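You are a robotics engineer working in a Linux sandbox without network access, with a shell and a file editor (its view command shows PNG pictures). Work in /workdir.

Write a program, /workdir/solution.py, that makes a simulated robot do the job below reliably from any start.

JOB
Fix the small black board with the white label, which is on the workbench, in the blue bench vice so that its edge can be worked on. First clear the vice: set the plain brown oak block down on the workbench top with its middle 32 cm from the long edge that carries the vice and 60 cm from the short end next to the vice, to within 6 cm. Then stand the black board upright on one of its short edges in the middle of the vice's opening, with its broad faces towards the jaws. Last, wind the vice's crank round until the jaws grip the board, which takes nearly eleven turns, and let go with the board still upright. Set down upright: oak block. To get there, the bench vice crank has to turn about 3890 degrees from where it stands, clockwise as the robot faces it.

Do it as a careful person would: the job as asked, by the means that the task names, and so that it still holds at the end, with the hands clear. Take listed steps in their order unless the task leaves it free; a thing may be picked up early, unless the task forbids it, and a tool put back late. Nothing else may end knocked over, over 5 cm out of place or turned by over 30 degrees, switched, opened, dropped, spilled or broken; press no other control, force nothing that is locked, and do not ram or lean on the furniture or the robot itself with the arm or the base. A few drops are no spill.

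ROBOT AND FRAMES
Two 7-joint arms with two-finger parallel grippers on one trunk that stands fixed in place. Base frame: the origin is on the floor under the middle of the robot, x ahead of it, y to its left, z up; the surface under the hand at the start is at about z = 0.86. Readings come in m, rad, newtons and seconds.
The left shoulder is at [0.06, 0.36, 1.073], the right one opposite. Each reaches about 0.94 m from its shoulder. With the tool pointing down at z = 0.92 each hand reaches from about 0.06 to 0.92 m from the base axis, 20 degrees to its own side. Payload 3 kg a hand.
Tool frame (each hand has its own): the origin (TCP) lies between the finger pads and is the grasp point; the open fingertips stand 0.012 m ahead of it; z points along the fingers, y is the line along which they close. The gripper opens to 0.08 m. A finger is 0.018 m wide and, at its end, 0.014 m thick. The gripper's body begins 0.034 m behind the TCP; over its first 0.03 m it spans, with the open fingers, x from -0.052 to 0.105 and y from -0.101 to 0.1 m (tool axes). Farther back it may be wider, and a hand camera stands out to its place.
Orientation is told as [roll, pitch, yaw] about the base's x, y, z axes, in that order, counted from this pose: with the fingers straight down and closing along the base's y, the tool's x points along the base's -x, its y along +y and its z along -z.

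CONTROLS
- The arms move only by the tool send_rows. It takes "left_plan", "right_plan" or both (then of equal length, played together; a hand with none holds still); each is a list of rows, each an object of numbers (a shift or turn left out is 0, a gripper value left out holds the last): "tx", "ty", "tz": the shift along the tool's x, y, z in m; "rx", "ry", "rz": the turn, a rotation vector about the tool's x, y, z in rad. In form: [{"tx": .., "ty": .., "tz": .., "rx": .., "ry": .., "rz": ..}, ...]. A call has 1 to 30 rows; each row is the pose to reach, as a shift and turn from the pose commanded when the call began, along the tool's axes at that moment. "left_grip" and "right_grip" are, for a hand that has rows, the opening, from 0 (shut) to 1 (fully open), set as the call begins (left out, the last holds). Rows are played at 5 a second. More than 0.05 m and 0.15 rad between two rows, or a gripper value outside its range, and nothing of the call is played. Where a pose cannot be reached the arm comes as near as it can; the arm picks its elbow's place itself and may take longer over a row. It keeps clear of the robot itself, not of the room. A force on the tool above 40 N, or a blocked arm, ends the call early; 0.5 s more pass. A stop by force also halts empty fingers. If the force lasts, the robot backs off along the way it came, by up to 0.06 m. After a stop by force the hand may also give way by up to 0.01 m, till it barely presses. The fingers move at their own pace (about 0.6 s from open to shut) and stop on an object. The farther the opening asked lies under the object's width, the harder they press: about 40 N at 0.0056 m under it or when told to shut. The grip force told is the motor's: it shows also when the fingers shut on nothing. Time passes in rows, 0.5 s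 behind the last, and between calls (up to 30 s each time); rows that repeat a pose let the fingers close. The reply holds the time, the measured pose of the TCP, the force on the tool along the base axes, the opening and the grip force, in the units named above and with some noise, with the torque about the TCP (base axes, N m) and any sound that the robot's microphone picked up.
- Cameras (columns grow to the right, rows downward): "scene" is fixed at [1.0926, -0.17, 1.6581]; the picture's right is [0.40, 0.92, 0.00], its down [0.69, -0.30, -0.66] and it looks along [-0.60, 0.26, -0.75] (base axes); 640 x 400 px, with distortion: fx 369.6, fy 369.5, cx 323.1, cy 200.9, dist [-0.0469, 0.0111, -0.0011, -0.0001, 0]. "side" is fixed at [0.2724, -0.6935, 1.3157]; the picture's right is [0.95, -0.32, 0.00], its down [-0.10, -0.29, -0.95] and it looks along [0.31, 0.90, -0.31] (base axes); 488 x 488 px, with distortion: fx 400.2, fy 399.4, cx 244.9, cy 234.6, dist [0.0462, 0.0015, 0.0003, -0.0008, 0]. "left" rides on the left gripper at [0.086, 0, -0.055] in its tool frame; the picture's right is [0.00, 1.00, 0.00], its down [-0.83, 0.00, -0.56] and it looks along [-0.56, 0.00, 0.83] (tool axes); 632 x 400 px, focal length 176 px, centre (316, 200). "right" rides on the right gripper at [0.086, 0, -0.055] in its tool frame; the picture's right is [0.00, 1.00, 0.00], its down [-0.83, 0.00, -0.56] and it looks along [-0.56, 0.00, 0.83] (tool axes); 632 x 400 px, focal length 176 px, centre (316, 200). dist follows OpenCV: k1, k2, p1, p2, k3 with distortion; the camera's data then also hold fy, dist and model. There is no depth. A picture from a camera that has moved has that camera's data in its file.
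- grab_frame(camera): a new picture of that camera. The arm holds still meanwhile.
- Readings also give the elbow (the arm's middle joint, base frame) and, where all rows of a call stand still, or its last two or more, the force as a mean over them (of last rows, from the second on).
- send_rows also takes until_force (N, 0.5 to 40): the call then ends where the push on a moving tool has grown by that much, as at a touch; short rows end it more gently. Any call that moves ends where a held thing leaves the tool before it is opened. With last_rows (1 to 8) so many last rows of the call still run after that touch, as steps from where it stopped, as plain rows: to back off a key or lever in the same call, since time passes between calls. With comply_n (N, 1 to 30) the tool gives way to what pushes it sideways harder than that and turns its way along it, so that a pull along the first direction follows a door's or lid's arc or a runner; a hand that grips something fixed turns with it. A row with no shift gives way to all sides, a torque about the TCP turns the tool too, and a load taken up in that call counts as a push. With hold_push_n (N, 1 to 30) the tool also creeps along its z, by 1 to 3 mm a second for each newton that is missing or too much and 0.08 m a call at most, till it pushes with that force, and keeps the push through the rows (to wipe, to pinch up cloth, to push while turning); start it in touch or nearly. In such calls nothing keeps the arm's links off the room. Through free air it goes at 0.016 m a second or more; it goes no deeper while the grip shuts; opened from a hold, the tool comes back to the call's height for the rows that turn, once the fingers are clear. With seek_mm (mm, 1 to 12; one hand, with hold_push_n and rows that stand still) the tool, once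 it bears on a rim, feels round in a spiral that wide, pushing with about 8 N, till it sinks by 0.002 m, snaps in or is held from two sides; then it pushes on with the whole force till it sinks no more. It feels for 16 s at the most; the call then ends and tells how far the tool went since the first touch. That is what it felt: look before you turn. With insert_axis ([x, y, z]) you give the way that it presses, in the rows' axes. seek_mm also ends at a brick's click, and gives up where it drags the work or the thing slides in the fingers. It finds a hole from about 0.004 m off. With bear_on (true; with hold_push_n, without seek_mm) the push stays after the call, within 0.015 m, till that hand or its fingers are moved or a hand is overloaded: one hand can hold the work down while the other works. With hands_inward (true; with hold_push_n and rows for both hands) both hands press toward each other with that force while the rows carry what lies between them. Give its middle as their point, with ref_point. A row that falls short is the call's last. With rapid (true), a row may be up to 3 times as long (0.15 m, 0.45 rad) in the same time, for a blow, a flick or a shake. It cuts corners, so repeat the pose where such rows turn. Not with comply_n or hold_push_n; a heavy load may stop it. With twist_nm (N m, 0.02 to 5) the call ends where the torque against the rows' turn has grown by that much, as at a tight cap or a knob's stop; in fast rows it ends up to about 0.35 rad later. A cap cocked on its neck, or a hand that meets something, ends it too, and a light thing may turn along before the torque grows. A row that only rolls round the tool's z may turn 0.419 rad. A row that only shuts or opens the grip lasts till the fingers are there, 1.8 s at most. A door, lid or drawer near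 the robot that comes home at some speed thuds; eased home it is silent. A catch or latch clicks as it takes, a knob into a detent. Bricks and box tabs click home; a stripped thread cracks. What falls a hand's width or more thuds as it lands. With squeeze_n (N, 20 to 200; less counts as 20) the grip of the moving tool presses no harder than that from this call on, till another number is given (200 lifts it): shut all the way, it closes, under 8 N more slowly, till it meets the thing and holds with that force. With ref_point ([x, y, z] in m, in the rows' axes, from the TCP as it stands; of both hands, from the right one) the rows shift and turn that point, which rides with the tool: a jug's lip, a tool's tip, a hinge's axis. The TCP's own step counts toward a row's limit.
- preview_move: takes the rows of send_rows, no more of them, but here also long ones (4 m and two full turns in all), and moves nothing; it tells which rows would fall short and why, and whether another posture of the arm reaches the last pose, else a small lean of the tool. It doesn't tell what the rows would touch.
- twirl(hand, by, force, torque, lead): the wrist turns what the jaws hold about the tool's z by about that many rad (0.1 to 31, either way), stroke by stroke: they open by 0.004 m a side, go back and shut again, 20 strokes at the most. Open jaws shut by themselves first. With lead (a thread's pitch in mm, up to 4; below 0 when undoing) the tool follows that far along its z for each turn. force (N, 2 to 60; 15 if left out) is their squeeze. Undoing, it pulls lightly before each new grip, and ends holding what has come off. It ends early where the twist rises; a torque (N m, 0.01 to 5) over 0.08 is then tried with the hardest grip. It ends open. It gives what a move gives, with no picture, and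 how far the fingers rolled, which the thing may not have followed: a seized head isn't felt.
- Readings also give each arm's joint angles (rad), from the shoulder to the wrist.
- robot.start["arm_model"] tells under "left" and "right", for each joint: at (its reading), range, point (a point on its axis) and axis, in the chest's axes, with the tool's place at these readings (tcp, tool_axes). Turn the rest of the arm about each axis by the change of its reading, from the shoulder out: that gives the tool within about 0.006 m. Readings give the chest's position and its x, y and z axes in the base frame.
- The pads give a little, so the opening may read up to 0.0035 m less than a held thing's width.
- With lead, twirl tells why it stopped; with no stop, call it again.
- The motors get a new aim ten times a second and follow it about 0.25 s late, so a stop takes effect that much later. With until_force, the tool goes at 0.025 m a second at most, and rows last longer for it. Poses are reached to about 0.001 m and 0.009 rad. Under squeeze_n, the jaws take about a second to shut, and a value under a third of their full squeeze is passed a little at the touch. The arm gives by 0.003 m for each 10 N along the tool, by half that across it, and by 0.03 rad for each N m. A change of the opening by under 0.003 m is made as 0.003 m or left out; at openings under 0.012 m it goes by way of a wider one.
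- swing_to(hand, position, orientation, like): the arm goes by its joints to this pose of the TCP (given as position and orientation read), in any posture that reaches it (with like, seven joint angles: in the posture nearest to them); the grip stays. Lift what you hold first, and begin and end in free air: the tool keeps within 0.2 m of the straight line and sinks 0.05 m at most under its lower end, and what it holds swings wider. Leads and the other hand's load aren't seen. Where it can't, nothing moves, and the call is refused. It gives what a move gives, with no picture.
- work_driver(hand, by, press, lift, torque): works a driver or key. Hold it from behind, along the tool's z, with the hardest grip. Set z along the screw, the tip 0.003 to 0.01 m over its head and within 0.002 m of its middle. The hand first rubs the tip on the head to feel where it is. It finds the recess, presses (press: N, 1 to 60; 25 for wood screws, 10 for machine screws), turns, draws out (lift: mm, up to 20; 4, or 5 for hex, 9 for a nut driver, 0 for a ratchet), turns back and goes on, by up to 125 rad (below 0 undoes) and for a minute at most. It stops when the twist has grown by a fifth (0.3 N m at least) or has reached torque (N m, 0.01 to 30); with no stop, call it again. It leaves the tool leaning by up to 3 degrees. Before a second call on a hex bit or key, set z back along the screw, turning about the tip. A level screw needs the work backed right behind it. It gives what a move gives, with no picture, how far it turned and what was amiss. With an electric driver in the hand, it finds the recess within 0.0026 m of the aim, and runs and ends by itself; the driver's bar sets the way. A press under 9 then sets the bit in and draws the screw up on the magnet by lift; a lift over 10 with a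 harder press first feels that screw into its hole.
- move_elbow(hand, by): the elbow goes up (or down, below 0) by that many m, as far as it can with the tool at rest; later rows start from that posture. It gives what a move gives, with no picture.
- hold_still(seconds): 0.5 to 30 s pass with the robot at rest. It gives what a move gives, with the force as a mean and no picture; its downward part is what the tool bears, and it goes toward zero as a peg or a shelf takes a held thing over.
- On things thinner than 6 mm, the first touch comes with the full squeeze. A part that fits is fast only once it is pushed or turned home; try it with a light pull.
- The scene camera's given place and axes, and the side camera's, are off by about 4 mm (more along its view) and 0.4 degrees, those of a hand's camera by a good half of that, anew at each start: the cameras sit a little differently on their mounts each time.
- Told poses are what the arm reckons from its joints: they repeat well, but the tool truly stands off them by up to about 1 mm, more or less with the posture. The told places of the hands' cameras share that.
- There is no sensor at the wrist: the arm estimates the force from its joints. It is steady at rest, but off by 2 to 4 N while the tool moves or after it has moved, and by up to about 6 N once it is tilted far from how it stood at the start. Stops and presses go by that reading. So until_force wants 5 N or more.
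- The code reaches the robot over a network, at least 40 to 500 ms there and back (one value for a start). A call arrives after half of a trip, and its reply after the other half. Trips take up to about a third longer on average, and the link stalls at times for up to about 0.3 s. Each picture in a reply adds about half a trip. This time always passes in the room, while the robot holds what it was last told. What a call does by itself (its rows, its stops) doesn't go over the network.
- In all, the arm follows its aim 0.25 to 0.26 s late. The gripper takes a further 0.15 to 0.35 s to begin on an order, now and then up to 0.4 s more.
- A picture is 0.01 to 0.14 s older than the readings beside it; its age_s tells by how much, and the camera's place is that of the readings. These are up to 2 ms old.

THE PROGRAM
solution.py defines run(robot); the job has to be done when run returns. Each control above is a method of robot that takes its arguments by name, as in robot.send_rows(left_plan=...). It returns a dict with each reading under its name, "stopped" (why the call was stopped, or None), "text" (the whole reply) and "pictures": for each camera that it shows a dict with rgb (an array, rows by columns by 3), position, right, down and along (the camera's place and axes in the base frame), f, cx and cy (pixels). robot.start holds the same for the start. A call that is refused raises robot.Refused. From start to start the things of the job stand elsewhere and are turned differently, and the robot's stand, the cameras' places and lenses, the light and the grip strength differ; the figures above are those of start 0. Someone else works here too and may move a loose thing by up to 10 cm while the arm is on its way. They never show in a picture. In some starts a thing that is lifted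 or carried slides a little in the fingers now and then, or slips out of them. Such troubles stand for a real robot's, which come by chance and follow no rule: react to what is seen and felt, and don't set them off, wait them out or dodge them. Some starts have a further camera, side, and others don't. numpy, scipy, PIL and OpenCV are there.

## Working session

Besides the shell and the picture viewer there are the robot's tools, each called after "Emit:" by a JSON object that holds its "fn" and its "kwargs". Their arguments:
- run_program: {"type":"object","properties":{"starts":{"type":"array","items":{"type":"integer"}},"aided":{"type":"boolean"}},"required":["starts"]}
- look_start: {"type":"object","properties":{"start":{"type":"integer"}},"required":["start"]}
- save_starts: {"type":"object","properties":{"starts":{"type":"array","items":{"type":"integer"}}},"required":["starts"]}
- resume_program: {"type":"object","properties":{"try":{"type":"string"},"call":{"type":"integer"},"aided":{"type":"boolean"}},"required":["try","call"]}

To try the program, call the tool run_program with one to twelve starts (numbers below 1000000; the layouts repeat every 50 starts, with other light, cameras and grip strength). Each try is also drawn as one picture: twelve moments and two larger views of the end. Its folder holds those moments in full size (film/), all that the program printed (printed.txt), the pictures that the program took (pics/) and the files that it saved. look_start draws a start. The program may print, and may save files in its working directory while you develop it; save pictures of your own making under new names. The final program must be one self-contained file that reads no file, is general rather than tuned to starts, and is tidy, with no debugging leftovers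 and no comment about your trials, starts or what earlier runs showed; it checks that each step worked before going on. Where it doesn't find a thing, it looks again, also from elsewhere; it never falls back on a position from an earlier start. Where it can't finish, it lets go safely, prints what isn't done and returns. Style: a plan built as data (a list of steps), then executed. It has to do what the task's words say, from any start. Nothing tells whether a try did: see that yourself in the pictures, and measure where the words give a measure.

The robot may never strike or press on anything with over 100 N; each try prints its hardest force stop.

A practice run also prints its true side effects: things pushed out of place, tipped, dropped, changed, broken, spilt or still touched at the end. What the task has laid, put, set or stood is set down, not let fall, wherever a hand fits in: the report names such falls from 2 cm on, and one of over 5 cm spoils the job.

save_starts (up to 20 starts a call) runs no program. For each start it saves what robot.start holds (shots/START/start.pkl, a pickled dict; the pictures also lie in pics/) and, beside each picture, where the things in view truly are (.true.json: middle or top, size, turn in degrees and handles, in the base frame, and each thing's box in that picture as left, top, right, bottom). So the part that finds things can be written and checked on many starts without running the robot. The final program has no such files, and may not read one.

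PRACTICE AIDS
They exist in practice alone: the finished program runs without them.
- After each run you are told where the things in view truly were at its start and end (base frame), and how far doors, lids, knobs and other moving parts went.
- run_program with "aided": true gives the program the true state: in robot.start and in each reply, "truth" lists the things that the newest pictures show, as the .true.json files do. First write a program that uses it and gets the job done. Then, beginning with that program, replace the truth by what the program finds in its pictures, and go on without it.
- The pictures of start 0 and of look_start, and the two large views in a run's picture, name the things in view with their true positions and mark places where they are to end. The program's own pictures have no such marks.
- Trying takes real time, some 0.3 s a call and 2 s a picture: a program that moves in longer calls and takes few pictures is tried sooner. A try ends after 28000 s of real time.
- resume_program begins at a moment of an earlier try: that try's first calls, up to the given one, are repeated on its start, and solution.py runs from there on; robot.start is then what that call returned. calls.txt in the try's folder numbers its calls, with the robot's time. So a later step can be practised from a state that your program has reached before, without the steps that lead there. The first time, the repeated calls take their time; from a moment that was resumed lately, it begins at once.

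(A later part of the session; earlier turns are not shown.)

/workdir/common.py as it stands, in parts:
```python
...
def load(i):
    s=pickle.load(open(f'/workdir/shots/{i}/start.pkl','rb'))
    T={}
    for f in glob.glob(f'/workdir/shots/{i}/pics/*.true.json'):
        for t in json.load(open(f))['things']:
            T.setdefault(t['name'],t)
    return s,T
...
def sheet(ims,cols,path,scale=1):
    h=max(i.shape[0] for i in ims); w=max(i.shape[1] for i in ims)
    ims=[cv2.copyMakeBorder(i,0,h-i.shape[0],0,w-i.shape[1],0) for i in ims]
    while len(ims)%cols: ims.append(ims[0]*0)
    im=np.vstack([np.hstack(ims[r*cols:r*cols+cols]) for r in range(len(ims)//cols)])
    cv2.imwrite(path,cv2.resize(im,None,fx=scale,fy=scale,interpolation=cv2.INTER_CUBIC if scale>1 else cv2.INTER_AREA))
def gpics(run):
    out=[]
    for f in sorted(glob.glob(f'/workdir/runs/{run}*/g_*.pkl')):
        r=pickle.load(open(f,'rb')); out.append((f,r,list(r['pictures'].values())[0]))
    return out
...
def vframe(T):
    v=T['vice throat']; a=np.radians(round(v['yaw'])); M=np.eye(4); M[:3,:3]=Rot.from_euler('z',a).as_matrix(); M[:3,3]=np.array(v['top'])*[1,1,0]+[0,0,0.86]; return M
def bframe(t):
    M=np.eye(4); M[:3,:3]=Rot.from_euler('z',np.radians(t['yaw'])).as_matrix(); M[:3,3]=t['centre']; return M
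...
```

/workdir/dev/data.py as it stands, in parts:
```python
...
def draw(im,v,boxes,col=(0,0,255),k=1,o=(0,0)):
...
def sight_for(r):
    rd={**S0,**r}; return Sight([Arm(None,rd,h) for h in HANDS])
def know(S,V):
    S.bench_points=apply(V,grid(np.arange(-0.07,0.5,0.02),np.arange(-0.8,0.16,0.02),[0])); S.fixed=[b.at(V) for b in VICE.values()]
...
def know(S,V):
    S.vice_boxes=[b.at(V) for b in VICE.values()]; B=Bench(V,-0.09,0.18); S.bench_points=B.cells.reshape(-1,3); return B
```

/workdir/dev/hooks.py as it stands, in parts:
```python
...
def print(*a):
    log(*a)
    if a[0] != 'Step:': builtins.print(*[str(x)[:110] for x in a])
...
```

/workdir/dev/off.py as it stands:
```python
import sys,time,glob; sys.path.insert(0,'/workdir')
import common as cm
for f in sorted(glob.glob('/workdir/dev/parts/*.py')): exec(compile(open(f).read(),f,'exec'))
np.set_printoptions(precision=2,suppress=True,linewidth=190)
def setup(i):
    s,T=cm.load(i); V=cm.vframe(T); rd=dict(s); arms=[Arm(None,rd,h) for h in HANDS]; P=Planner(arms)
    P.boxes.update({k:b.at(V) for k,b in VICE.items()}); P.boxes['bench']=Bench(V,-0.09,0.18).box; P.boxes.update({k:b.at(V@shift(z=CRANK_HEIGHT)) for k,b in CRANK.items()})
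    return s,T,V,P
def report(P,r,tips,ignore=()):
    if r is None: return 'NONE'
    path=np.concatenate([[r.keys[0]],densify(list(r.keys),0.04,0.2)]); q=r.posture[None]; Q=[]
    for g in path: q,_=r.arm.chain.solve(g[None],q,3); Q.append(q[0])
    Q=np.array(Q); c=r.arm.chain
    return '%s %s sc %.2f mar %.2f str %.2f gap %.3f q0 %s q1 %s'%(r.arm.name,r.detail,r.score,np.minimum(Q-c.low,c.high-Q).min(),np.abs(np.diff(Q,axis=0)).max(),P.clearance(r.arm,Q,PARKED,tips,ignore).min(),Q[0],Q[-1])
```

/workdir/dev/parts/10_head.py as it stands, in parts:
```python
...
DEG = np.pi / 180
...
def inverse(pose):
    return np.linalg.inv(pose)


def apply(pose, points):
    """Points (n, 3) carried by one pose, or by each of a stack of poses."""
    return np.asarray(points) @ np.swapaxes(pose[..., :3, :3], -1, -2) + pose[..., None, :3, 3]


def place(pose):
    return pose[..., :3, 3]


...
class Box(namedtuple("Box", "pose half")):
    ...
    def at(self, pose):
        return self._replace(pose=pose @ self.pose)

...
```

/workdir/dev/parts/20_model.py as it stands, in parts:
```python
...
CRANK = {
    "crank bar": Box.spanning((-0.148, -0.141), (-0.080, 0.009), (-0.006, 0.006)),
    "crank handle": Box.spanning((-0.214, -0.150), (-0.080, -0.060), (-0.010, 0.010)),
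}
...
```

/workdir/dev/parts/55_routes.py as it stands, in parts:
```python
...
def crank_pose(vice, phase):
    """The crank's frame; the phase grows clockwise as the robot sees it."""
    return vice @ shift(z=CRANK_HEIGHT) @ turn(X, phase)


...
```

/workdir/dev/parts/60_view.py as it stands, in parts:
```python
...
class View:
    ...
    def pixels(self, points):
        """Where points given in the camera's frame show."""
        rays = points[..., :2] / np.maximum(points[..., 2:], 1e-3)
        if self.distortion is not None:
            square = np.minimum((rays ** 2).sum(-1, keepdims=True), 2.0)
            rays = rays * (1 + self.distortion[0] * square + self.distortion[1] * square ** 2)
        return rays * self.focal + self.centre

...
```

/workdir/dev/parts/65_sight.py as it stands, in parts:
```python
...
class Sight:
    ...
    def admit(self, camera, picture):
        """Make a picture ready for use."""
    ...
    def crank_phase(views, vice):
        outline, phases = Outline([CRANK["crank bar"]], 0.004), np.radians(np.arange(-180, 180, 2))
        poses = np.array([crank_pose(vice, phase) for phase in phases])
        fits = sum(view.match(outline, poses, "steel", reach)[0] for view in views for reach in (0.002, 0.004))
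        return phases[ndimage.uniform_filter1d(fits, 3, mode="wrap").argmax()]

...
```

```bash
cd /workdir; for s in 0 1 2 3; do echo == $s; cut -c1-190 runs/009_start$s/log.txt | head -70; done
```

```text
== 0
   0 Step: find the vice, the bench's edges and the things
   0    vice [0.588 0.269 0.86 ] (array([-2. , -0.7,  0. ]), np.float64(1.57)) phase 0 wound 0 0.0
   0    route view left score 0.26 [0.0, -0.26]
  10    vice [0.589 0.269 0.86 ] (array([-1.2, -0.8,  0. ]), np.float64(-0.15)) phase -6 wound 0 0.0
  10    bench [-90.8 177.5   0. ]
  10    find g2 oak block [  4.  -1. 150.] up [0. 0. 1.] fit 0.63 | truth [  0.   0. 150.] tilt 0 err 4.1  dyaw 0.3
  10    route view left score 0.07 [0.0, 0.09]
  14    find g3 black board [ 241.5 -213.6    8. ] up [0. 0. 1.] fit 0.79 | truth [ 241. -213.    8.] tilt 0 err 0.8  dyaw -0.7
  14 Step: set the oak block down at its place
  14    route move_oak right score 0.08 [[0.0, 0.0, 0.0], 0, 0.52, 0.0]
  36    find g4 oak block [  1.1  -0.3 150. ] up [0. 0. 1.] fit 0.72 | truth [  0.   0. 150.] tilt 0 err 1.1  dyaw 0.1
  58    stop right stopped in row 11 (right hand): the force on the tool change [ 0.817 -0.153  0.898] 0.045 []
  63    find g5 oak block [ 224.7 -423.4   30. ] up [ 0. -0.  1.] fit 0.63 | truth [ 225. -423.   30.] tilt 0 err 0.5  dyaw 0.1
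  63 Step: stand the black board in the vice
  63    route slide_board left score 0.11 [[[152.0, -233.0, 8.0], [63.0, -253.0, 8.0]], 4.89, 0.26, 0]
  82    find g6 black board [ 239.4 -213.6    8. ] up [0. 0. 1.] fit 0.66 | truth [ 241. -213.    8.] tilt 0 err 1.7  dyaw 0.0
  89    stop left stopped in row 8 (left hand): the force on the tool changed  [0.829 0.056 0.89 ] 0.0323 []
  99    find g7 black board [  65.4 -251.     8. ] up [0. 0. 1.] fit 0.66 | truth [  67. -250.    8.] tilt 0 err 1.9  dyaw 0.6
  99 Step: stand the black board in the vice
  99    route stand_board right score -0.03 [3.14, 0.59, 0]
 116    find g8 black board [  68.6 -250.5    8. ] up [0. 0. 1.] fit 0.85 | truth [  67. -250.    8.] tilt 0 err 1.7  dyaw 0.1
 118    find g9 black board [  68.3 -250.5    8. ] up [0. 0. 1.] fit 0.86 | truth [  67. -250.    8.] tilt 0 err 1.4  dyaw 0.1
 124    stop right stopped in row 11 (right hand): the force on the tool change [ 0.652 -0.015  0.875] 0.08 []
 134    held g10  change [-3.   0.  -5.5] [ 0.  -0.7  0. ] ('err', array([ 4.2, -0.3, -0.6]), 92, np.float64(89.1)) 0.0695 39.9
 141    stop right stopped in row 8 (right hand): the force on the tool changed [0.576 0.269 1.018] 0.0695 []
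 145    route view left score 0.24 [0.0, 0.09]
 159    find g11 black board [ -3.4  -1.2 120. ] up [1. 0. 0.] fit 0.53 | truth [ -4.  -1. 120.] tilt 90 err 0.6 
 159 The board stands gripped in the vice, and the oak block is at its place.
== 1
   0 Step: find the vice, the bench's edges and the things
   0    vice [0.59 0.22 0.86] (array([0.3, 0. , 0. ]), np.float64(0.0)) phase 0 wound 0 0.0
   0    route view left score 0.25 [0.0, -0.26]
   9    vice [0.592 0.218 0.86 ] (array([ 1.6, -2.3,  0. ]), np.float64(0.0)) phase -4 wound 0 0.0
   9    bench [-90.4 173.7   0. ]
   9    find g2 oak block [  3.1  -0.8 150. ] up [0. 0. 1.] fit 0.64 | truth [  0.   0. 150.] tilt 0 err 3.2  dyaw 0.2
   9    route view right score 0.05 [0.0, 0.09]
  21    find g3 black board [ 262.9 -245.1    8. ] up [0. 0. 1.] fit 0.66 | truth [ 261. -246.    8.] tilt 0 err 2.1  dyaw 0.5
  21 Step: set the oak block down at its place
  21    route move_oak right score 0.22 [[0.0, 0.0, 0.0], 0, 0.26, 0.0]
  31    find g4 oak block [  0.7  -0.1 150. ] up [0. 0. 1.] fit 0.73 | truth [  0.   0. 150.] tilt 0 err 0.7  dyaw -0.4
  51    stop right stopped in row 3 (right hand): the force on the tool changed [ 0.82  -0.206  0.923] 0.0448 []
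  56    find g5 oak block [ 228.  -426.3   30. ] up [-0. -0.  1.] fit 0.63 | truth [ 229. -426.   30.] tilt 0 err 1.0  dyaw 0.1
  56 Step: stand the black board in the vice
  56    route slide_board right score -0.00 [[[209.0, -251.0, 8.0], [155.0, -256.0, 8.0]], 4.54, 0.44, 0.02]
  64    find g6 black board [ 260.  -246.3    8. ] up [0. 0. 1.] fit 0.48 | truth [ 261. -246.    8.] tilt 0 err 1.1  dyaw -1.2
  69    stop right stopped in row 8 (right hand): the force on the tool changed [ 0.83  -0.026  0.891] 0.032 []
  77    find g7 black board [ 156.6 -256.3    8. ] up [0. 0. 1.] fit 0.62 | truth [ 159. -256.    8.] tilt 0 err 2.5  dyaw -0.4
  77 Step: stand the black board in the vice
  77    route stand_board right score -0.00 [3.14, 0.59, 0]
  82    find g8 black board [ 158.5 -255.     8. ] up [0. 0. 1.] fit 0.84 | truth [ 159. -256.    8.] tilt 0 err 1.1  dyaw 0.4
  84    find g9 black board [ 158.8 -255.3    8. ] up [0. 0. 1.] fit 0.82 | truth [ 159. -256.    8.] tilt 0 err 0.7  dyaw 0.3
  88    stop right stopped in row 12 (right hand): the force on the tool change [ 0.757 -0.069  0.875] 0.0799 []
  98    held g10  change [-0.6  0.  -2.5] [ 0.  -0.5  0. ] ('err', array([ 2.6, -0.4, -0.7]), 90, np.float64(89.6)) 0.0696 27.4
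 104    stop right stopped in row 8 (right hand): the force on the tool changed [0.581 0.218 1.014] 0.0696 []
 108    route view left score 0.23 [0.0, 0.09]
 122    find g11 black board [ -1.4  -3.1 120. ] up [1. 0. 0.] fit 0.61 | truth [ -2.  -2. 120.] tilt 90 err 1.3 
 122 The board stands gripped in the vice, and the oak block is at its place.
== 2
   0 Step: find the vice, the bench's edges and the things
   0    vice [0.589 0.221 0.86 ] (array([-0.7,  0.6,  0. ]), np.float64(0.09)) phase 0 wound 0 0.0
   0    route view left score 0.25 [0.0, -0.26]
   9    vice [0.59  0.221 0.86 ] (array([-0.4,  1. ,  0. ]), np.float64(-0.24)) phase -8 wound 0 0.0
   9    bench [-89.6 179.4   0. ]
   9    find g2 oak block [  4.1   0.5 150. ] up [0. 0. 1.] fit 0.64 | truth [  0.   0. 150.] tilt 0 err 4.2  dyaw 0.1
   9    route view left score 0.07 [0.0, 0.09]
  12    find g3 black board [320.6 -28.7   8. ] up [0. 0. 1.] fit 0.69 | truth [316. -31.   8.] tilt 0 err 5.1  dyaw -2.0
  12 Step: set the oak block down at its place
  12    route move_oak right score 0.17 [[0.0, 0.0, 0.0], 0, 0.26, 0.0]
  32    find g4 oak block [  1.4   0.5 150. ] up [0. 0. 1.] fit 0.69 | truth [  0.   0. 150.] tilt 0 err 1.5  dyaw 0.6
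  50    stop right stopped in row 12 (right hand): the force on the tool change [ 0.819 -0.202  0.897] 0.0449 []
  54    find g5 oak block [ 226.5 -422.5   30. ] up [ 0. -0.  1.] fit 0.64 | truth [ 226. -423.   30.] tilt 0 err 0.7  dyaw 0.6
  54 Step: stand the black board in the vice
  54    route slide_board left score -0.29 [[[215.0, -115.0, 8.0], [109.0, -201.0, 8.0]], 4.89, 0.44, 0]
  68    find g6 black board [317.  -30.3   8. ] up [0. 0. 1.] fit 0.63 | truth [316. -31.   8.] tilt 0 err 1.2  dyaw -0.4
  73    stop left stopped in row 8 (left hand): the force on the tool changed  [0.907 0.189 0.891] 0.032 []
  83    find g7 black board [ 111.3 -200.2    8. ] up [0. 0. 1.] fit 0.63 | truth [ 110. -200.    8.] tilt 0 err 1.3  dyaw 0.4
  83 Step: stand the black board in the vice
  83    route stand_board right score -0.05 [3.14, 0.59, 0]
  97    find g8 black board [ 109.8 -201.1    8. ] up [0. 0. 1.] fit 0.81 | truth [ 110. -200.    8.] tilt 0 err 1.2  dyaw 0.4
  98    find g9 black board [ 110.1 -200.5    8. ] up [0. 0. 1.] fit 0.77 | truth [ 110. -200.    8.] tilt 0 err 0.5  dyaw 0.4
 102    stop right stopped in row 12 (right hand): the force on the tool change [ 0.697 -0.015  0.875] 0.0799 []
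 112    held g10  change [-0.9  0.  -3.3] [0.  1.5 0. ] ('err', array([3. , 0.2, 0. ]), 90, np.float64(88.4)) 0.0697 29.7
 116    stop right stopped in row 7 (right hand): the force on the tool changed [0.578 0.221 1.015] 0.0697 []
 120    route view left score 0.23 [0.0, 0.09]
 133    find g11 black board [  0.1   2.  120. ] up [1. 0. 0.] fit 0.61 | truth [ -1.   1. 120.] tilt 90 err 1.5 
 133 The board stands gripped in the vice, and the oak block is at its place.
== 3
   0 Step: find the vice, the bench's edges and the things
   0    vice [0.59 0.22 0.86] (array([0.2, 0.2, 0. ]), np.float64(-0.09)) phase 0 wound 0 0.0
   0    route view left score 0.25 [0.0, -0.26]
   9    vice [0.592 0.221 0.86 ] (array([2.4, 0.5, 0. ]), np.float64(-0.8)) phase -6 wound 0 0.0
   9    bench [-89.  181.8   0. ]
   9    find g2 oak block [  4.9   0.6 150. ] up [0. 0. 1.] fit 0.64 | truth [  0.   0. 150.] tilt 0 err 4.9  dyaw 0.4
   9    route view left score 0.07 [0.0, 0.09]
  13    find g3 black board [ 243.6 -265.1    8. ] up [0. 0. 1.] fit 0.84 | truth [ 241. -266.    8.] tilt 0 err 2.7  dyaw 0.2
  13 Step: set the oak block down at its place
  13    route move_oak right score 0.17 [[0.0, 0.0, 0.0], 0, 0.26, 0.0]
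  34    find g4 oak block [  1.8  -0.9 150. ] up [0. 0. 1.] fit 0.71 | truth [  0.   0. 150.] tilt 0 err 2.1  dyaw 0.6
  48    stop right stopped in row 15 (right hand): the held thing left the tool [ 0.729 -0.04   0.934] 0.0 []
  48 Trouble: the right arm ended 183 mm short (stopped in row 15 (right hand): the held thing left the tool; the commanded pose is now the measured one)
  49    stop right stopped in row 1 (right hand): the force on the tool passed  [ 0.728 -0.04   0.934] 0.0244 []
  49 Step: set the oak block down at its place
  49    route view right score 0.08 [0.0, 0.09]
  53    find g5 oak block [ 112.9 -233.3   30. ] up [0. 0. 1.] fit 0.70 | truth [ 113. -232.   30.] tilt 0 err 1.3  dyaw 0.2
  53    route move_oak right score 0.26 [[0.0, 0.0, 0.0], 3.14, 0.0, 0.0]
  63    find g6 oak block [ 112.9 -233.3   30. ] up [0. 0. 1.] fit 0.70 | truth [ 113. -232.   30.] tilt 0 err 1.3  dyaw -0.0
  67    stop right stopped in row 8 (right hand): the force on the tool changed [ 0.703 -0.013  0.931] 0.0796 []
  67 Trouble: a finger met something on the way down to the oak block
  69 Step: set the oak block down at its place
  69    route move_oak right score 0.27 [[0.0, 0.0, 0.0], 3.14, 0.0, 0.0]
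  78    find g7 oak block [ 147.3 -163.2   30. ] up [0. 0. 1.] fit 0.76 | truth [ 147. -161.   30.] tilt 0 err 2.2  dyaw 0.6
  78 Trouble: the oak block lies 78 mm and 3 degrees from where it was seen
  78 Step: set the oak block down at its place
  78    route move_oak right score -0.01 [[0.0, 0.0, 0.0], 3.14, 0.26, 0.0]
  89    find g8 oak block [ 147.3 -162.7   30. ] up [0. 0. 1.] fit 0.71 | truth [ 147. -161.   30.] tilt 0 err 1.7  dyaw 0.2
 105 Trouble: the right arm ended 6 mm short (no stop)
 110    stop right stopped in row 3 (right hand): the force on the tool changed [0.738 0.058 0.928] 0.0446 []
 112 Step: set the oak block down at its place
 112    route view right score 0.09 [0.0, 0.09]
 114    find g9 oak block [ 147.1 -163.4   30. ] up [0. 0. 1.] fit 0.77 | truth [ 148. -161.   30.] tilt 0 err 2.5  dyaw 0.1
 114    route move_oak right score -0.01 [[0.0, 0.0, 0.0], 0, 0.26, 0.0]
 124    find g10 oak block [ 148.  -162.5   30. ] up [0. 0. 1.] fit 0.69 | truth [ 148. -161.   30.] tilt 0 err 1.5  dyaw 0.3
 141    stop right stopped in row 11 (right hand): the force on the tool change [ 0.813 -0.202  0.898] 0.045 []
 146    find g11 oak block [ 223.3 -421.5   30. ] up [ 0. -0.  1.] fit 0.52 | truth [ 223. -421.   30.] tilt 0 err 0.6  dyaw 1.0
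 146 Step: stand the black board in the vice
 146    route slide_board right score 0.12 [[[197.0, -258.0, 8.0], [150.0, -252.0, 8.0]], 4.19, 0.44, 0]
 155    find g12 black board NONE | truth [ 324. -376.    8.] tilt 0
 155 Trouble: the black board does not show where it was
 155 Step: stand the black board in the vice
 155    route view right score -0.11 [0.0, 0.44]
 157    find g13 black board [ 322.8 -377.     8. ] up [0. 0. 1.] fit 0.79 | truth [ 324. -376.    8.] tilt 0 err 1.6  dyaw -0.7
 157 Step: stand the black board in the vice
 157 Trouble: no arm has a clear way for this
 157 Step: stand the black board in the vice
 157 Trouble: no arm has a clear way for this
 157 Step: stand the black board in the vice
 157 Trouble: no arm has a clear way for this
 157 Step: stand the black board in the vice
 157 Trouble: no arm has a clear way for this
 157 Step: stand the black board in the vice
 157 Trouble: no arm has a clear way for this
 157 Step: stand the black board in the vice
 157 Trouble: no arm has a clear way for this
 157 Step: stand the black board in the vice
 157 Trouble: no arm has a clear way for this
 157 Step: stand the black board in the vice
 157 Trouble: no arm has a clear way for this
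 157 Step: stand the black board in the vice
 157 Trouble: no arm has a clear way for this
 157 Step: stand the black board in the vice
 157 Trouble: no arm has a clear way for this
 157 Not done: stand the black board in the vice
```

View /workdir/runs/009_start3/film.png

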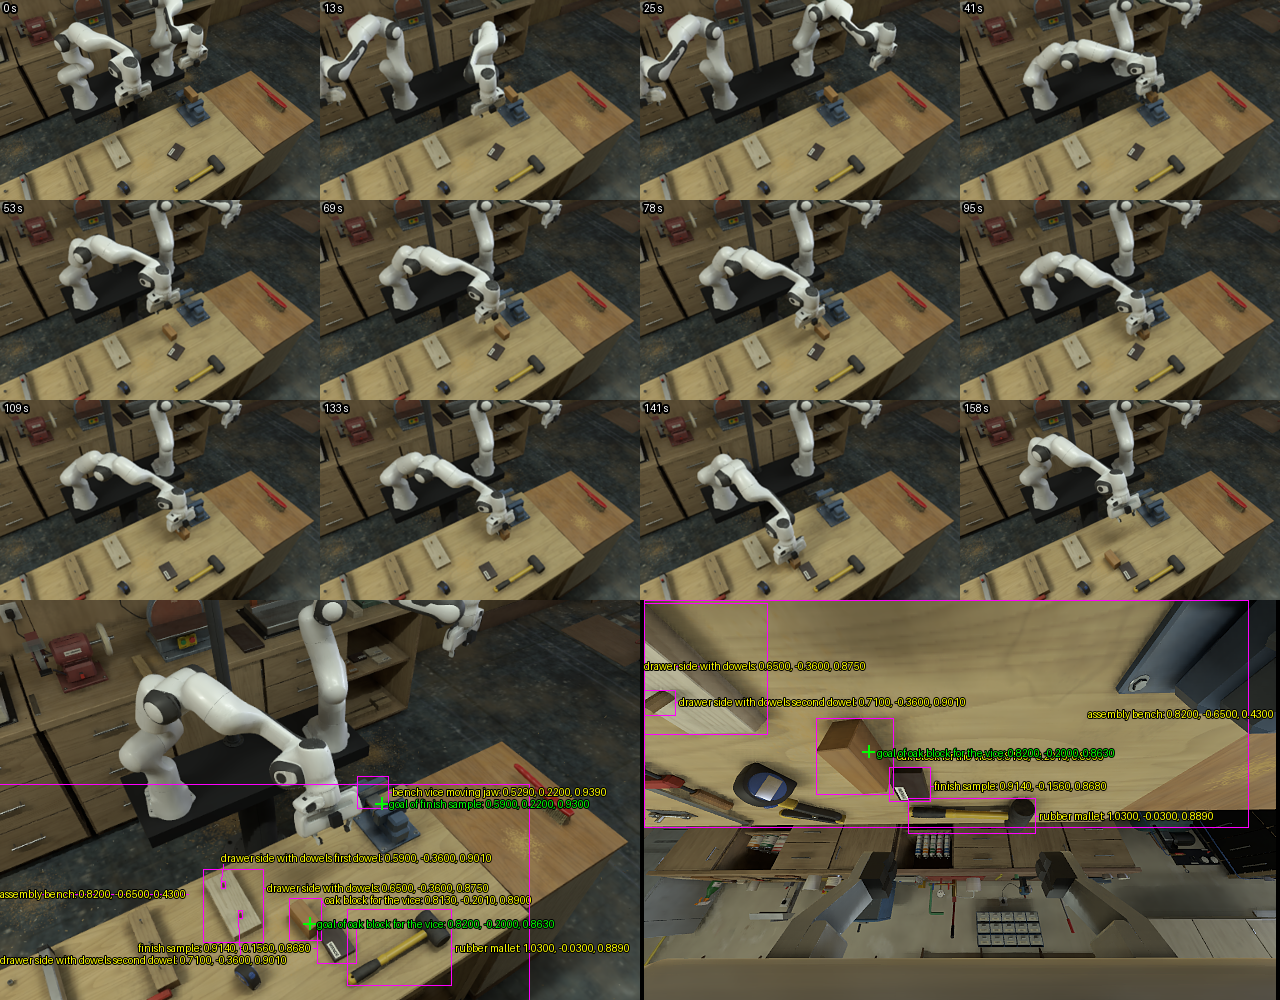

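```bash
cd /workdir && cut -c1-200 runs/009_start3/calls.txt | sed -n 8,50p; ls runs/009_start3 runs/009_start3/film; python - <<'E'
import pickle,glob
for f in sorted(glob.glob('runs/009_start3/g_*.pkl')):
    r=pickle.load(open(f,'rb')); print(f[-30:],round(r['clock']),[(t['name'][:6],t['centre'],t['yaw']) for t in r.get('truth') or [] if t['name'][:3] in('oak','fin')], r['right_position'],r['right_orientation'],r['right_joint angles'])
E
```

```text
8 26.9 s swing_to
9 29.1 s swing_to
10 32.2 s swing_to
11 34.2 s swing_to
12 34.5 s grab_frame
13 37.0 s send_rows
14 40.7 s send_rows
15 42.9 s send_rows
16 44.1 s send_rows
17 47.9 s send_rows
18 49.2 s send_rows
19 50.9 s swing_to
20 53.3 s send_rows
21 53.6 s grab_frame
22 62.8 s swing_to
23 63.0 s grab_frame
24 64.8 s send_rows
25 67.1 s send_rows
26 69.3 s send_rows
27 77.6 s swing_to
28 77.8 s grab_frame
29 87.7 s swing_to
30 88.8 s swing_to
31 89.1 s grab_frame
32 91.0 s send_rows
33 95.0 s send_rows
34 97.2 s send_rows
35 98.5 s send_rows
36 101.7 s send_rows
37 102.7 s send_rows
38 103.7 s send_rows
39 104.6 s send_rows
40 108.6 s send_rows
41 110.0 s send_rows
42 111.9 s send_rows
43 113.5 s swing_to
44 113.8 s grab_frame
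45 124.3 s swing_to
46 124.5 s grab_frame
47 126.3 s send_rows
48 130.3 s send_rows
49 132.8 s send_rows
50 134.2 s send_rows
runs/009_start3:
calls.txt
clutter.png
film
film.png
g_01_start.pkl
g_02_left_view.pkl
g_03_left_view.pkl
g_04_right_confirm.pkl
g_05_right_view.pkl
g_06_right_confirm.pkl
g_07_right_confirm.pkl
g_08_right_confirm.pkl
g_09_right_view.pkl
g_10_right_confirm.pkl
g_11_right_move_oak.pkl
g_12_right_confirm.pkl
g_13_right_view.pkl
log.txt
pics
printed.txt
solution.py

runs/009_start3/film:
00_0s.png
01_13s.png
02_25s.png
03_41s.png
04_53s.png
05_69s.png
06_78s.png
07_95s.png
08_109s.png
09_133s.png
10_141s.png
11_158s.png
runs/009_start3/g_01_start.pkl 0 [('oak bl', [0.59, 0.22, 1.01], 0.0), ('finish', [0.831, -0.046, 0.868], -65.0)] [0.611, -0.1895, 1.1927] [0.0, 0.0, -0.002] [0.208, 0.045, 0.094, 1.7, -0.005, 1.398, 0.304]
/009_start3/g_02_left_view.pkl 9 [('oak bl', [0.59, 0.22, 1.01], 0.0), ('finish', [0.831, -0.046, 0.868], -65.0)] [0.2764, -0.7829, 1.1893] [-0.028, -0.03, -0.295] [-1.066, -0.298, -0.028, 2.098, -0.007, 1.3, -0.796]
/009_start3/g_03_left_view.pkl 13 [('oak bl', [0.59, 0.22, 1.01], 0.0), ('finish', [0.831, -0.046, 0.868], -65.0)] [0.2762, -0.7828, 1.1895] [-0.028, -0.03, -0.295] [-1.066, -0.298, -0.028, 2.098, -0.007, 1.3, -0.796]
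_start3/g_04_right_confirm.pkl 34 [('oak bl', [0.59, 0.22, 1.01], 0.0), ('finish', [0.831, -0.046, 0.868], -65.0)] [0.5939, 0.2198, 1.1026] [-0.004, -0.264, 0.009] [0.881, 0.749, -0.014, 0.932, -0.199, 1.295, 0.901]
009_start3/g_05_right_view.pkl 53 [('oak bl', [0.703, -0.012, 0.89], 4.0), ('finish', [0.831, -0.046, 0.868], -65.0)] [0.6733, -0.0393, 1.1052] [0.002, -0.089, -0.012] [0.492, 0.391, 0.0, 1.466, -0.045, 1.206, 0.518]
_start3/g_06_right_confirm.pkl 63 [('oak bl', [0.703, -0.012, 0.89], 4.0), ('finish', [0.831, -0.046, 0.868], -65.0)] [0.7031, -0.0128, 0.9826] [-0.003, -0.002, 0.073] [0.475, 0.66, 0.028, 1.335, -0.023, 1.147, 0.435]
_start3/g_07_right_confirm.pkl 78 [('oak bl', [0.737, 0.059, 0.89], 6.0), ('finish', [0.831, -0.046, 0.868], -65.0)] [0.7026, -0.0129, 0.9833] [0.0, -0.002, 0.064] [0.471, 0.656, 0.033, 1.339, -0.023, 1.145, 0.443]
_start3/g_08_right_confirm.pkl 89 [('oak bl', [0.737, 0.059, 0.89], 6.0), ('finish', [0.831, -0.046, 0.868], -65.0)] [0.7375, 0.0566, 0.9831] [-0.005, -0.258, 0.121] [0.576, 0.763, -0.005, 1.227, -0.141, 0.925, 0.525]
009_start3/g_09_right_view.pkl 114 [('oak bl', [0.738, 0.059, 0.89], 6.0), ('finish', [0.914, -0.156, 0.868], -1.0)] [0.7593, -0.2034, 1.1052] [0.003, -0.092, -0.016] [0.251, 0.473, -0.035, 1.342, -0.002, 1.234, 0.237]
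_start3/g_10_right_confirm.pkl 124 [('oak bl', [0.738, 0.059, 0.89], 6.0), ('finish', [0.914, -0.156, 0.868], -1.0)] [0.7369, 0.0564, 0.9833] [-0.002, -0.26, 0.107] [0.565, 0.759, 0.01, 1.232, -0.155, 0.923, 0.546]
start3/g_11_right_move_oak.pkl 146 [('oak bl', [0.813, -0.201, 0.89], 6.0), ('finish', [0.914, -0.156, 0.868], -1.0)] [0.8124, -0.2032, 1.018] [0.0, -0.264, 0.112] [0.185, 0.607, 0.031, 1.408, -0.058, 0.866, 0.129]
_start3/g_12_right_confirm.pkl 155 [('oak bl', [0.813, -0.201, 0.89], 6.0), ('finish', [0.914, -0.156, 0.868], -1.0)] [0.8043, -0.0418, 0.9538] [-0.003, -0.438, -0.082] [0.511, 0.78, -0.112, 1.337, -0.23, 0.66, 0.686]
009_start3/g_13_right_view.pkl 157 [('oak bl', [0.813, -0.201, 0.89], 6.0), ('finish', [0.914, -0.156, 0.868], -1.0)] [0.7082, -0.0429, 1.073] [0.002, -0.438, -0.019] [0.513, 0.353, -0.031, 1.712, -0.3, 0.71, 0.695]
```

```bash
cd /workdir && cat > dev/t_ph.py <<'E'
import sys; sys.path.insert(0,'dev')
from data import *
ims=[]
for run,k in (('009_start0',1),('009_start2',1),('008_start7',1),('008_start14',1)):
    G=cm.gpics(run); r0=G[0][1]; V=cm.vframe(r0['all']); S=sight_for(G[k][1]); know(S,V)
    h,p=list(G[k][1]['pictures'].items())[0]; v=S.admit(h,p)
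    c=v.pixels(apply(inverse(v.camera),apply(crank_pose(V,0),[(-0.16,-0.03,0)])))[0]; o=(c-(50,35)).astype(int); o=np.maximum(o,0)
    im=cv2.resize(cm.bgr(p)[o[1]:o[1]+70,o[0]:o[0]+100],None,fx=6,fy=6,interpolation=cv2.INTER_CUBIC)
    im=np.clip((im/255.)**0.6*255,0,255).astype(np.uint8)
    ims+=[im.copy(),draw(im,v,[b.at(crank_pose(V,0)) for b in CRANK.values()],k=6,o=o)]
    print(place(inverse(V)@v.camera))
cm.sheet(ims,2,'v/a.png',0.8)
E
python dev/t_ph.py; ls runs/009_start0/pics | head -20
```

```text
[-0.08 -0.    0.34]
[-0.08 -0.    0.34]
[-0.07  0.    0.33]
[-0.07 -0.    0.34]
000_left.json
000_left.png
000_right.json
000_right.png
000_scene.json
000_scene.png
000_side.json
000_side.png
005_left.json
005_left.png
008_left.json
008_left.png
016_right.json
016_right.png
031_right.json
031_right.png
038_left.json
038_left.png
049_left.json
049_left.png
```

View /workdir/v/a.png

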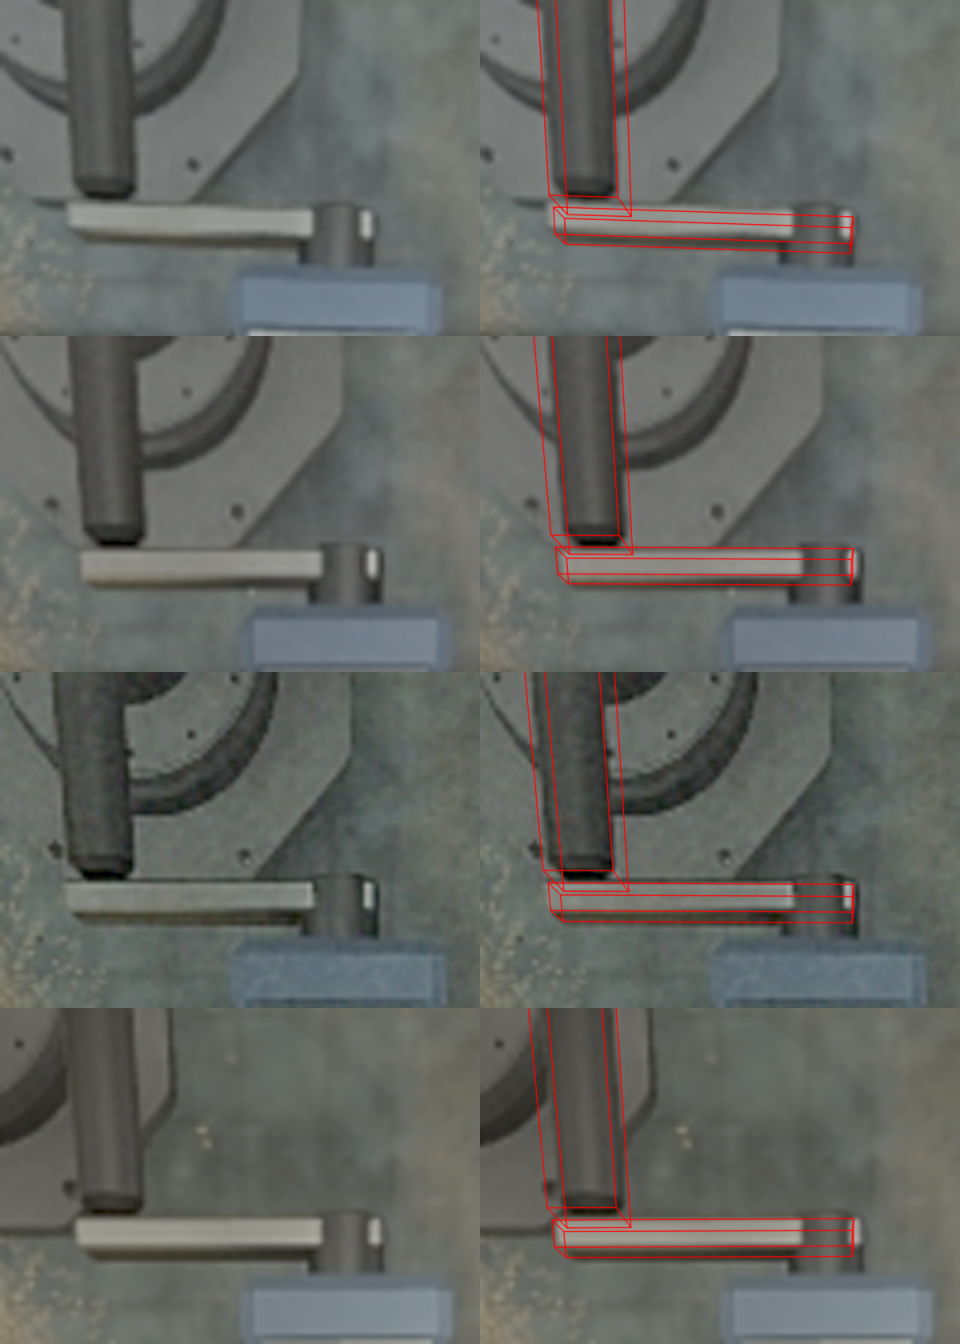

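```bash
cd /workdir && cat > dev/t_ph.py <<'E'
import sys; sys.path.insert(0,'dev')
from data import *
ims=[]
G=cm.gpics('003_start2'); V=cm.vframe(cm.load(2)[1])
for f,r,p in G[11:]:
    T={t['name']:t for t in r.get('truth') or []}; T=r.get('all',T)
    S=sight_for(r); know(S,V); h=list(r['pictures'])[0]; v=S.admit(h,p); now=T.get('bench vice crank',{}).get('now',0)
    im=np.clip((cm.bgr(p)/255.)**0.7*255,0,255).astype(np.uint8)
    print(f[-16:],now,S.crank_phase([v],V)/DEG,place(inverse(V)@v.camera))
    ims+=[draw(im,v,[b.at(crank_pose(V,now*DEG)) for b in CRANK.values()])]
cm.sheet(ims[:6],2,'v/a.png',1)
E
python dev/t_ph.py
```

```text
2/g_12_right.pkl 41.2 18.0 [-0.29 -0.05 -0.01]
2/g_13_right.pkl 88.8 110.0 [-0.29 -0.   -0.04]
2/g_14_right.pkl 132.7 152.0 [-0.29  0.05 -0.01]
2/g_15_right.pkl 174.0 -172.0 [-0.29  0.07  0.04]
2/g_16_right.pkl 217.3 -134.0 [-0.29  0.05  0.09]
2/g_17_right.pkl 269.4 174.0 [-0.29  0.    0.11]
2/g_18_right.pkl 314.3 -70.0 [-0.29 -0.05  0.09]
2/g_19_right.pkl 359.7 14.0 [-0.29 -0.07  0.04]
```

View /workdir/v/a.png

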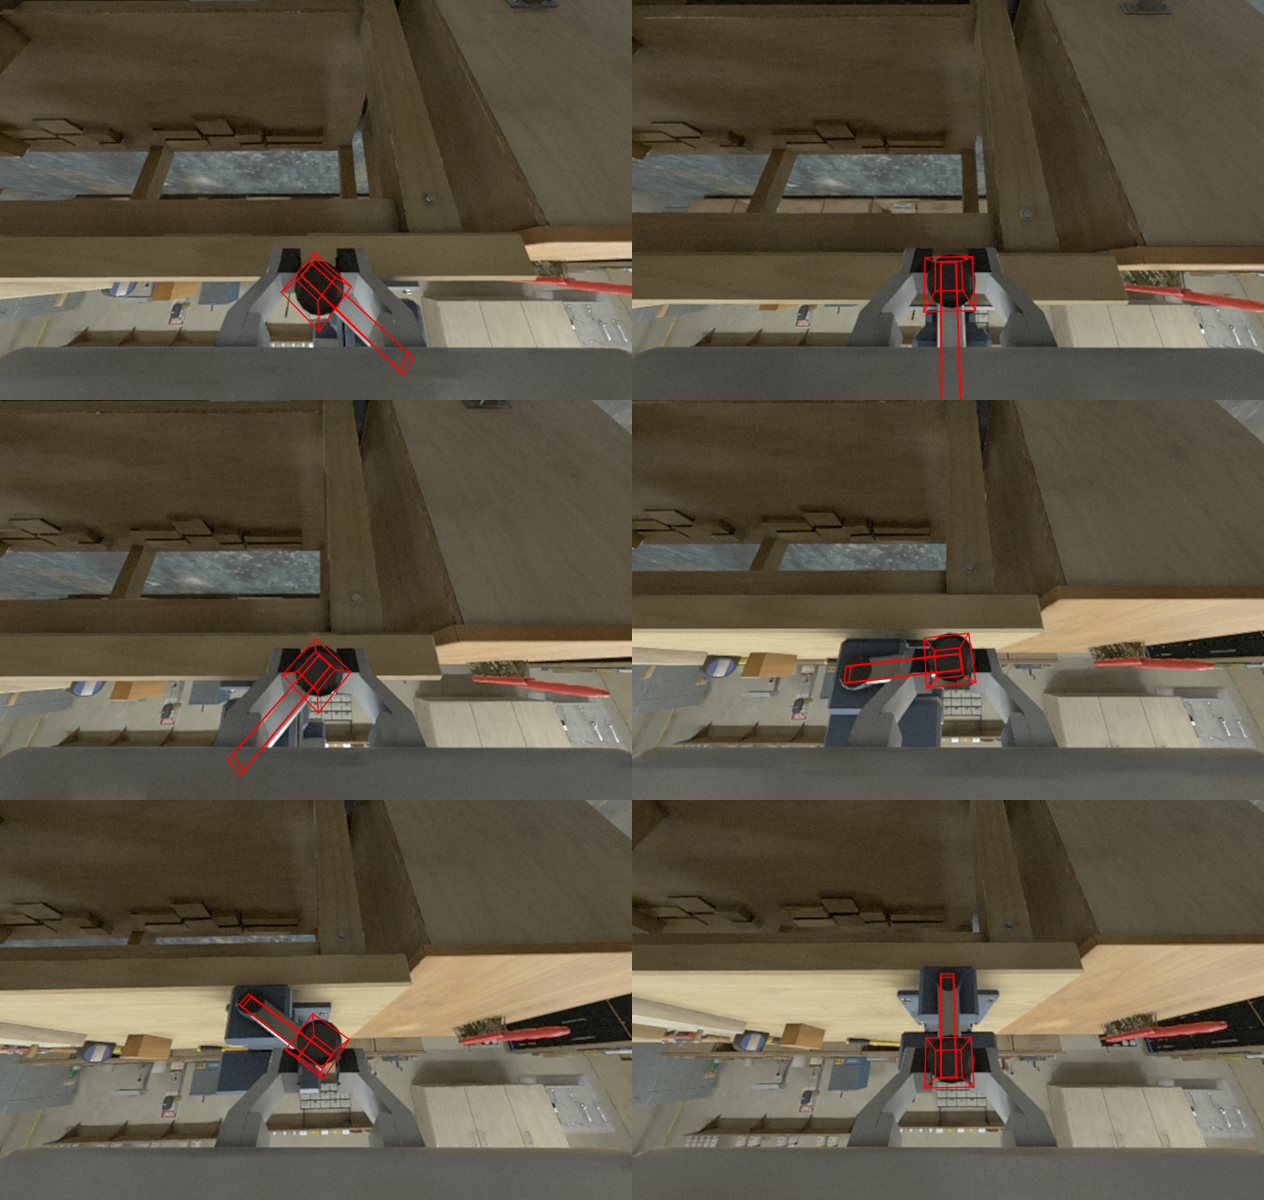

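```bash
cd /workdir && cp -r dev/parts dev/parts_v1 && cat dev/t_slide.py && cat dev/t_crank.py && python - <<'E'
import common as cm, numpy as np
for i in range(40):
    s,T=cm.load(i); V=cm.vframe(T); b=np.linalg.inv(V)@cm.bframe(T['finish sample']); print(i,(V[:2,3]*100).round().astype(int),round(np.degrees(np.arctan2(V[1,0],V[0,0]))),(b[:2,3]*100).round().astype(int),end=' | ')
print(sorted(set(k for i in range(40) for k in cm.load(i)[1])))
E
```

```text
exec(open('/workdir/dev/off.py').read())
class Sight:
    def __init__(s,*a): pass
def show(j,r):
    return r and (r.arm.name,round(r.score,2),np.round(np.degrees(r.detail[1:3])).tolist(),r.detail[3],np.round(apply(inverse(j.vice),place(np.array(r.keys[1:4])))[:,:2],2).tolist(),round(wrap(yaw_of(r.keys[3])-yaw_of(r.keys[1]))/DEG))
for i in map(int,sys.argv[1:]):
    s,T,V,P=setup(i)
    class R: start=s
    j=Job(R); j.place_vice(V); j.note('black board',cm.bframe(T['finish sample'])); j.note('oak block',V@shift(0,0,0.15))
    j.planner.boxes["oak's place"]=OAK.at(V@shift(0.23,-0.42,0.03))
    j.planner.boxes['drawer']=Box.spanning((-0.05,0.17),(-0.625,-0.535),(0,0.05)).at(V)
    t=time.time(); r=j.plan_pick()
    if r: print(i,'pick',r.arm.name,round(r.score,2)); continue
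    r=j.plan_slide('oak block')
    print(i,'late',show(j,r)) if r else print(i,'EARLY',show(j,j.plan_slide("oak's place")))
    sys.stdout.flush()
exec(open('/workdir/dev/off.py').read())
def cpose(V,ph,roll,tilt,flip):
    return V@shift(-0.192,-CRANK_RADIUS*np.cos(ph),CRANK_HEIGHT-CRANK_RADIUS*np.sin(ph))@turn(X,roll)@lean(tilt)@turn(Z,flip)
seen=set()
for i in range(40):
    s,T,V,P=setup(i); key=tuple(np.round(V[:2,3],2))
    if key in seen: continue
    seen.add(key); print('start',i,key)
    for span in (60,90,120):
        t=time.time(); ch=[]
        for tilt,flip,r0 in product((45,60,75,90),(0,180),range(-180,180,15)):
            keys=[]
            for k in range(360//span):
                keys+=[cpose(V,(k*span+a)*DEG,(r0+a)*DEG,tilt*DEG,flip*DEG) for a in (0,span/2,span)]
            ch.append(Choice([keys[0]@shift(0,0,-0.05)]+keys,(tilt,flip,r0)))
        for a in [None]:
            r=P.best_route(ch,finger_balls(0.04)); print('  span',span,report(P,r,finger_balls(0.04)),'%.0fs'%(time.time()-t))
0 [59 27] 0 [ 24 -21] | 1 [59 22] 0 [ 26 -25] | 2 [59 22] 0 [32 -3] | 3 [59 22] 0 [ 24 -27] | 4 [59 22] 0 [ 21 -21] | 5 [59 27] 0 [  7 -28] | 6 [59 27] 0 [26 -7] | 7 [59 22] 0 [ 32 -12] | 8 [59 22] 0 [ 35 -46] | 9 [ 57 -26] -45 [ 31 -28] | 10 [59 22] 0 [ 12 -43] | 11 [59 22] 0 [ -3 -40] | 12 [59 27] 0 [  7 -36] | 13 [ 57 -26] -45 [ 19 -23] | 14 [ 71 -12] -45 [  2 -23] | 15 [ 61 -23] -45 [ 22 -14] | 16 [59 27] 0 [ 21 -22] | 17 [ 71 -12] -45 [  5 -14] | 18 [59 22] 0 [ 21 -29] | 19 [59 22] 0 [ 30 -12] | 20 [59 22] 0 [ 31 -12] | 21 [ 57 -26] -45 [ 19 -12] | 22 [59 22] 0 [ -3 -20] | 23 [78 -5] -45 [  4 -30] | 24 [ 61 -23] -45 [ 22 -16] | 25 [59 22] 0 [ 19 -18] | 26 [59 22] 0 [ 18 -21] | 27 [59 27] 0 [ 11 -15] | 28 [59 22] 0 [  0 -40] | 29 [ 61 -23] -45 [27 -2] | 30 [59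 22] 0 [27  7] | 31 [59 22] 0 [ 11 -40] | 32 [59 27] 0 [20  4] | 33 [59 22] 0 [ 15 -14] | 34 [ 61 -23] -45 [ 18 -10] | 35 [59 27] 0 [ 32 -21] | 36 [59 22] 0 [  4 -25] | 37 [ 57 -26] -45 [ 15 -17] | 38 [59 22] 0 [  5 -32] | 39 [59 27] 0 [ 13 -24] | ['assembly bench', 'bench vice crank', 'bench vice moving jaw', 'drawer side with dowels', 'drawer side with dowels first dowel', 'drawer side with dowels second dowel', 'finish sample', 'oak block for the vice', 'tape measure', 'vice throat']
```

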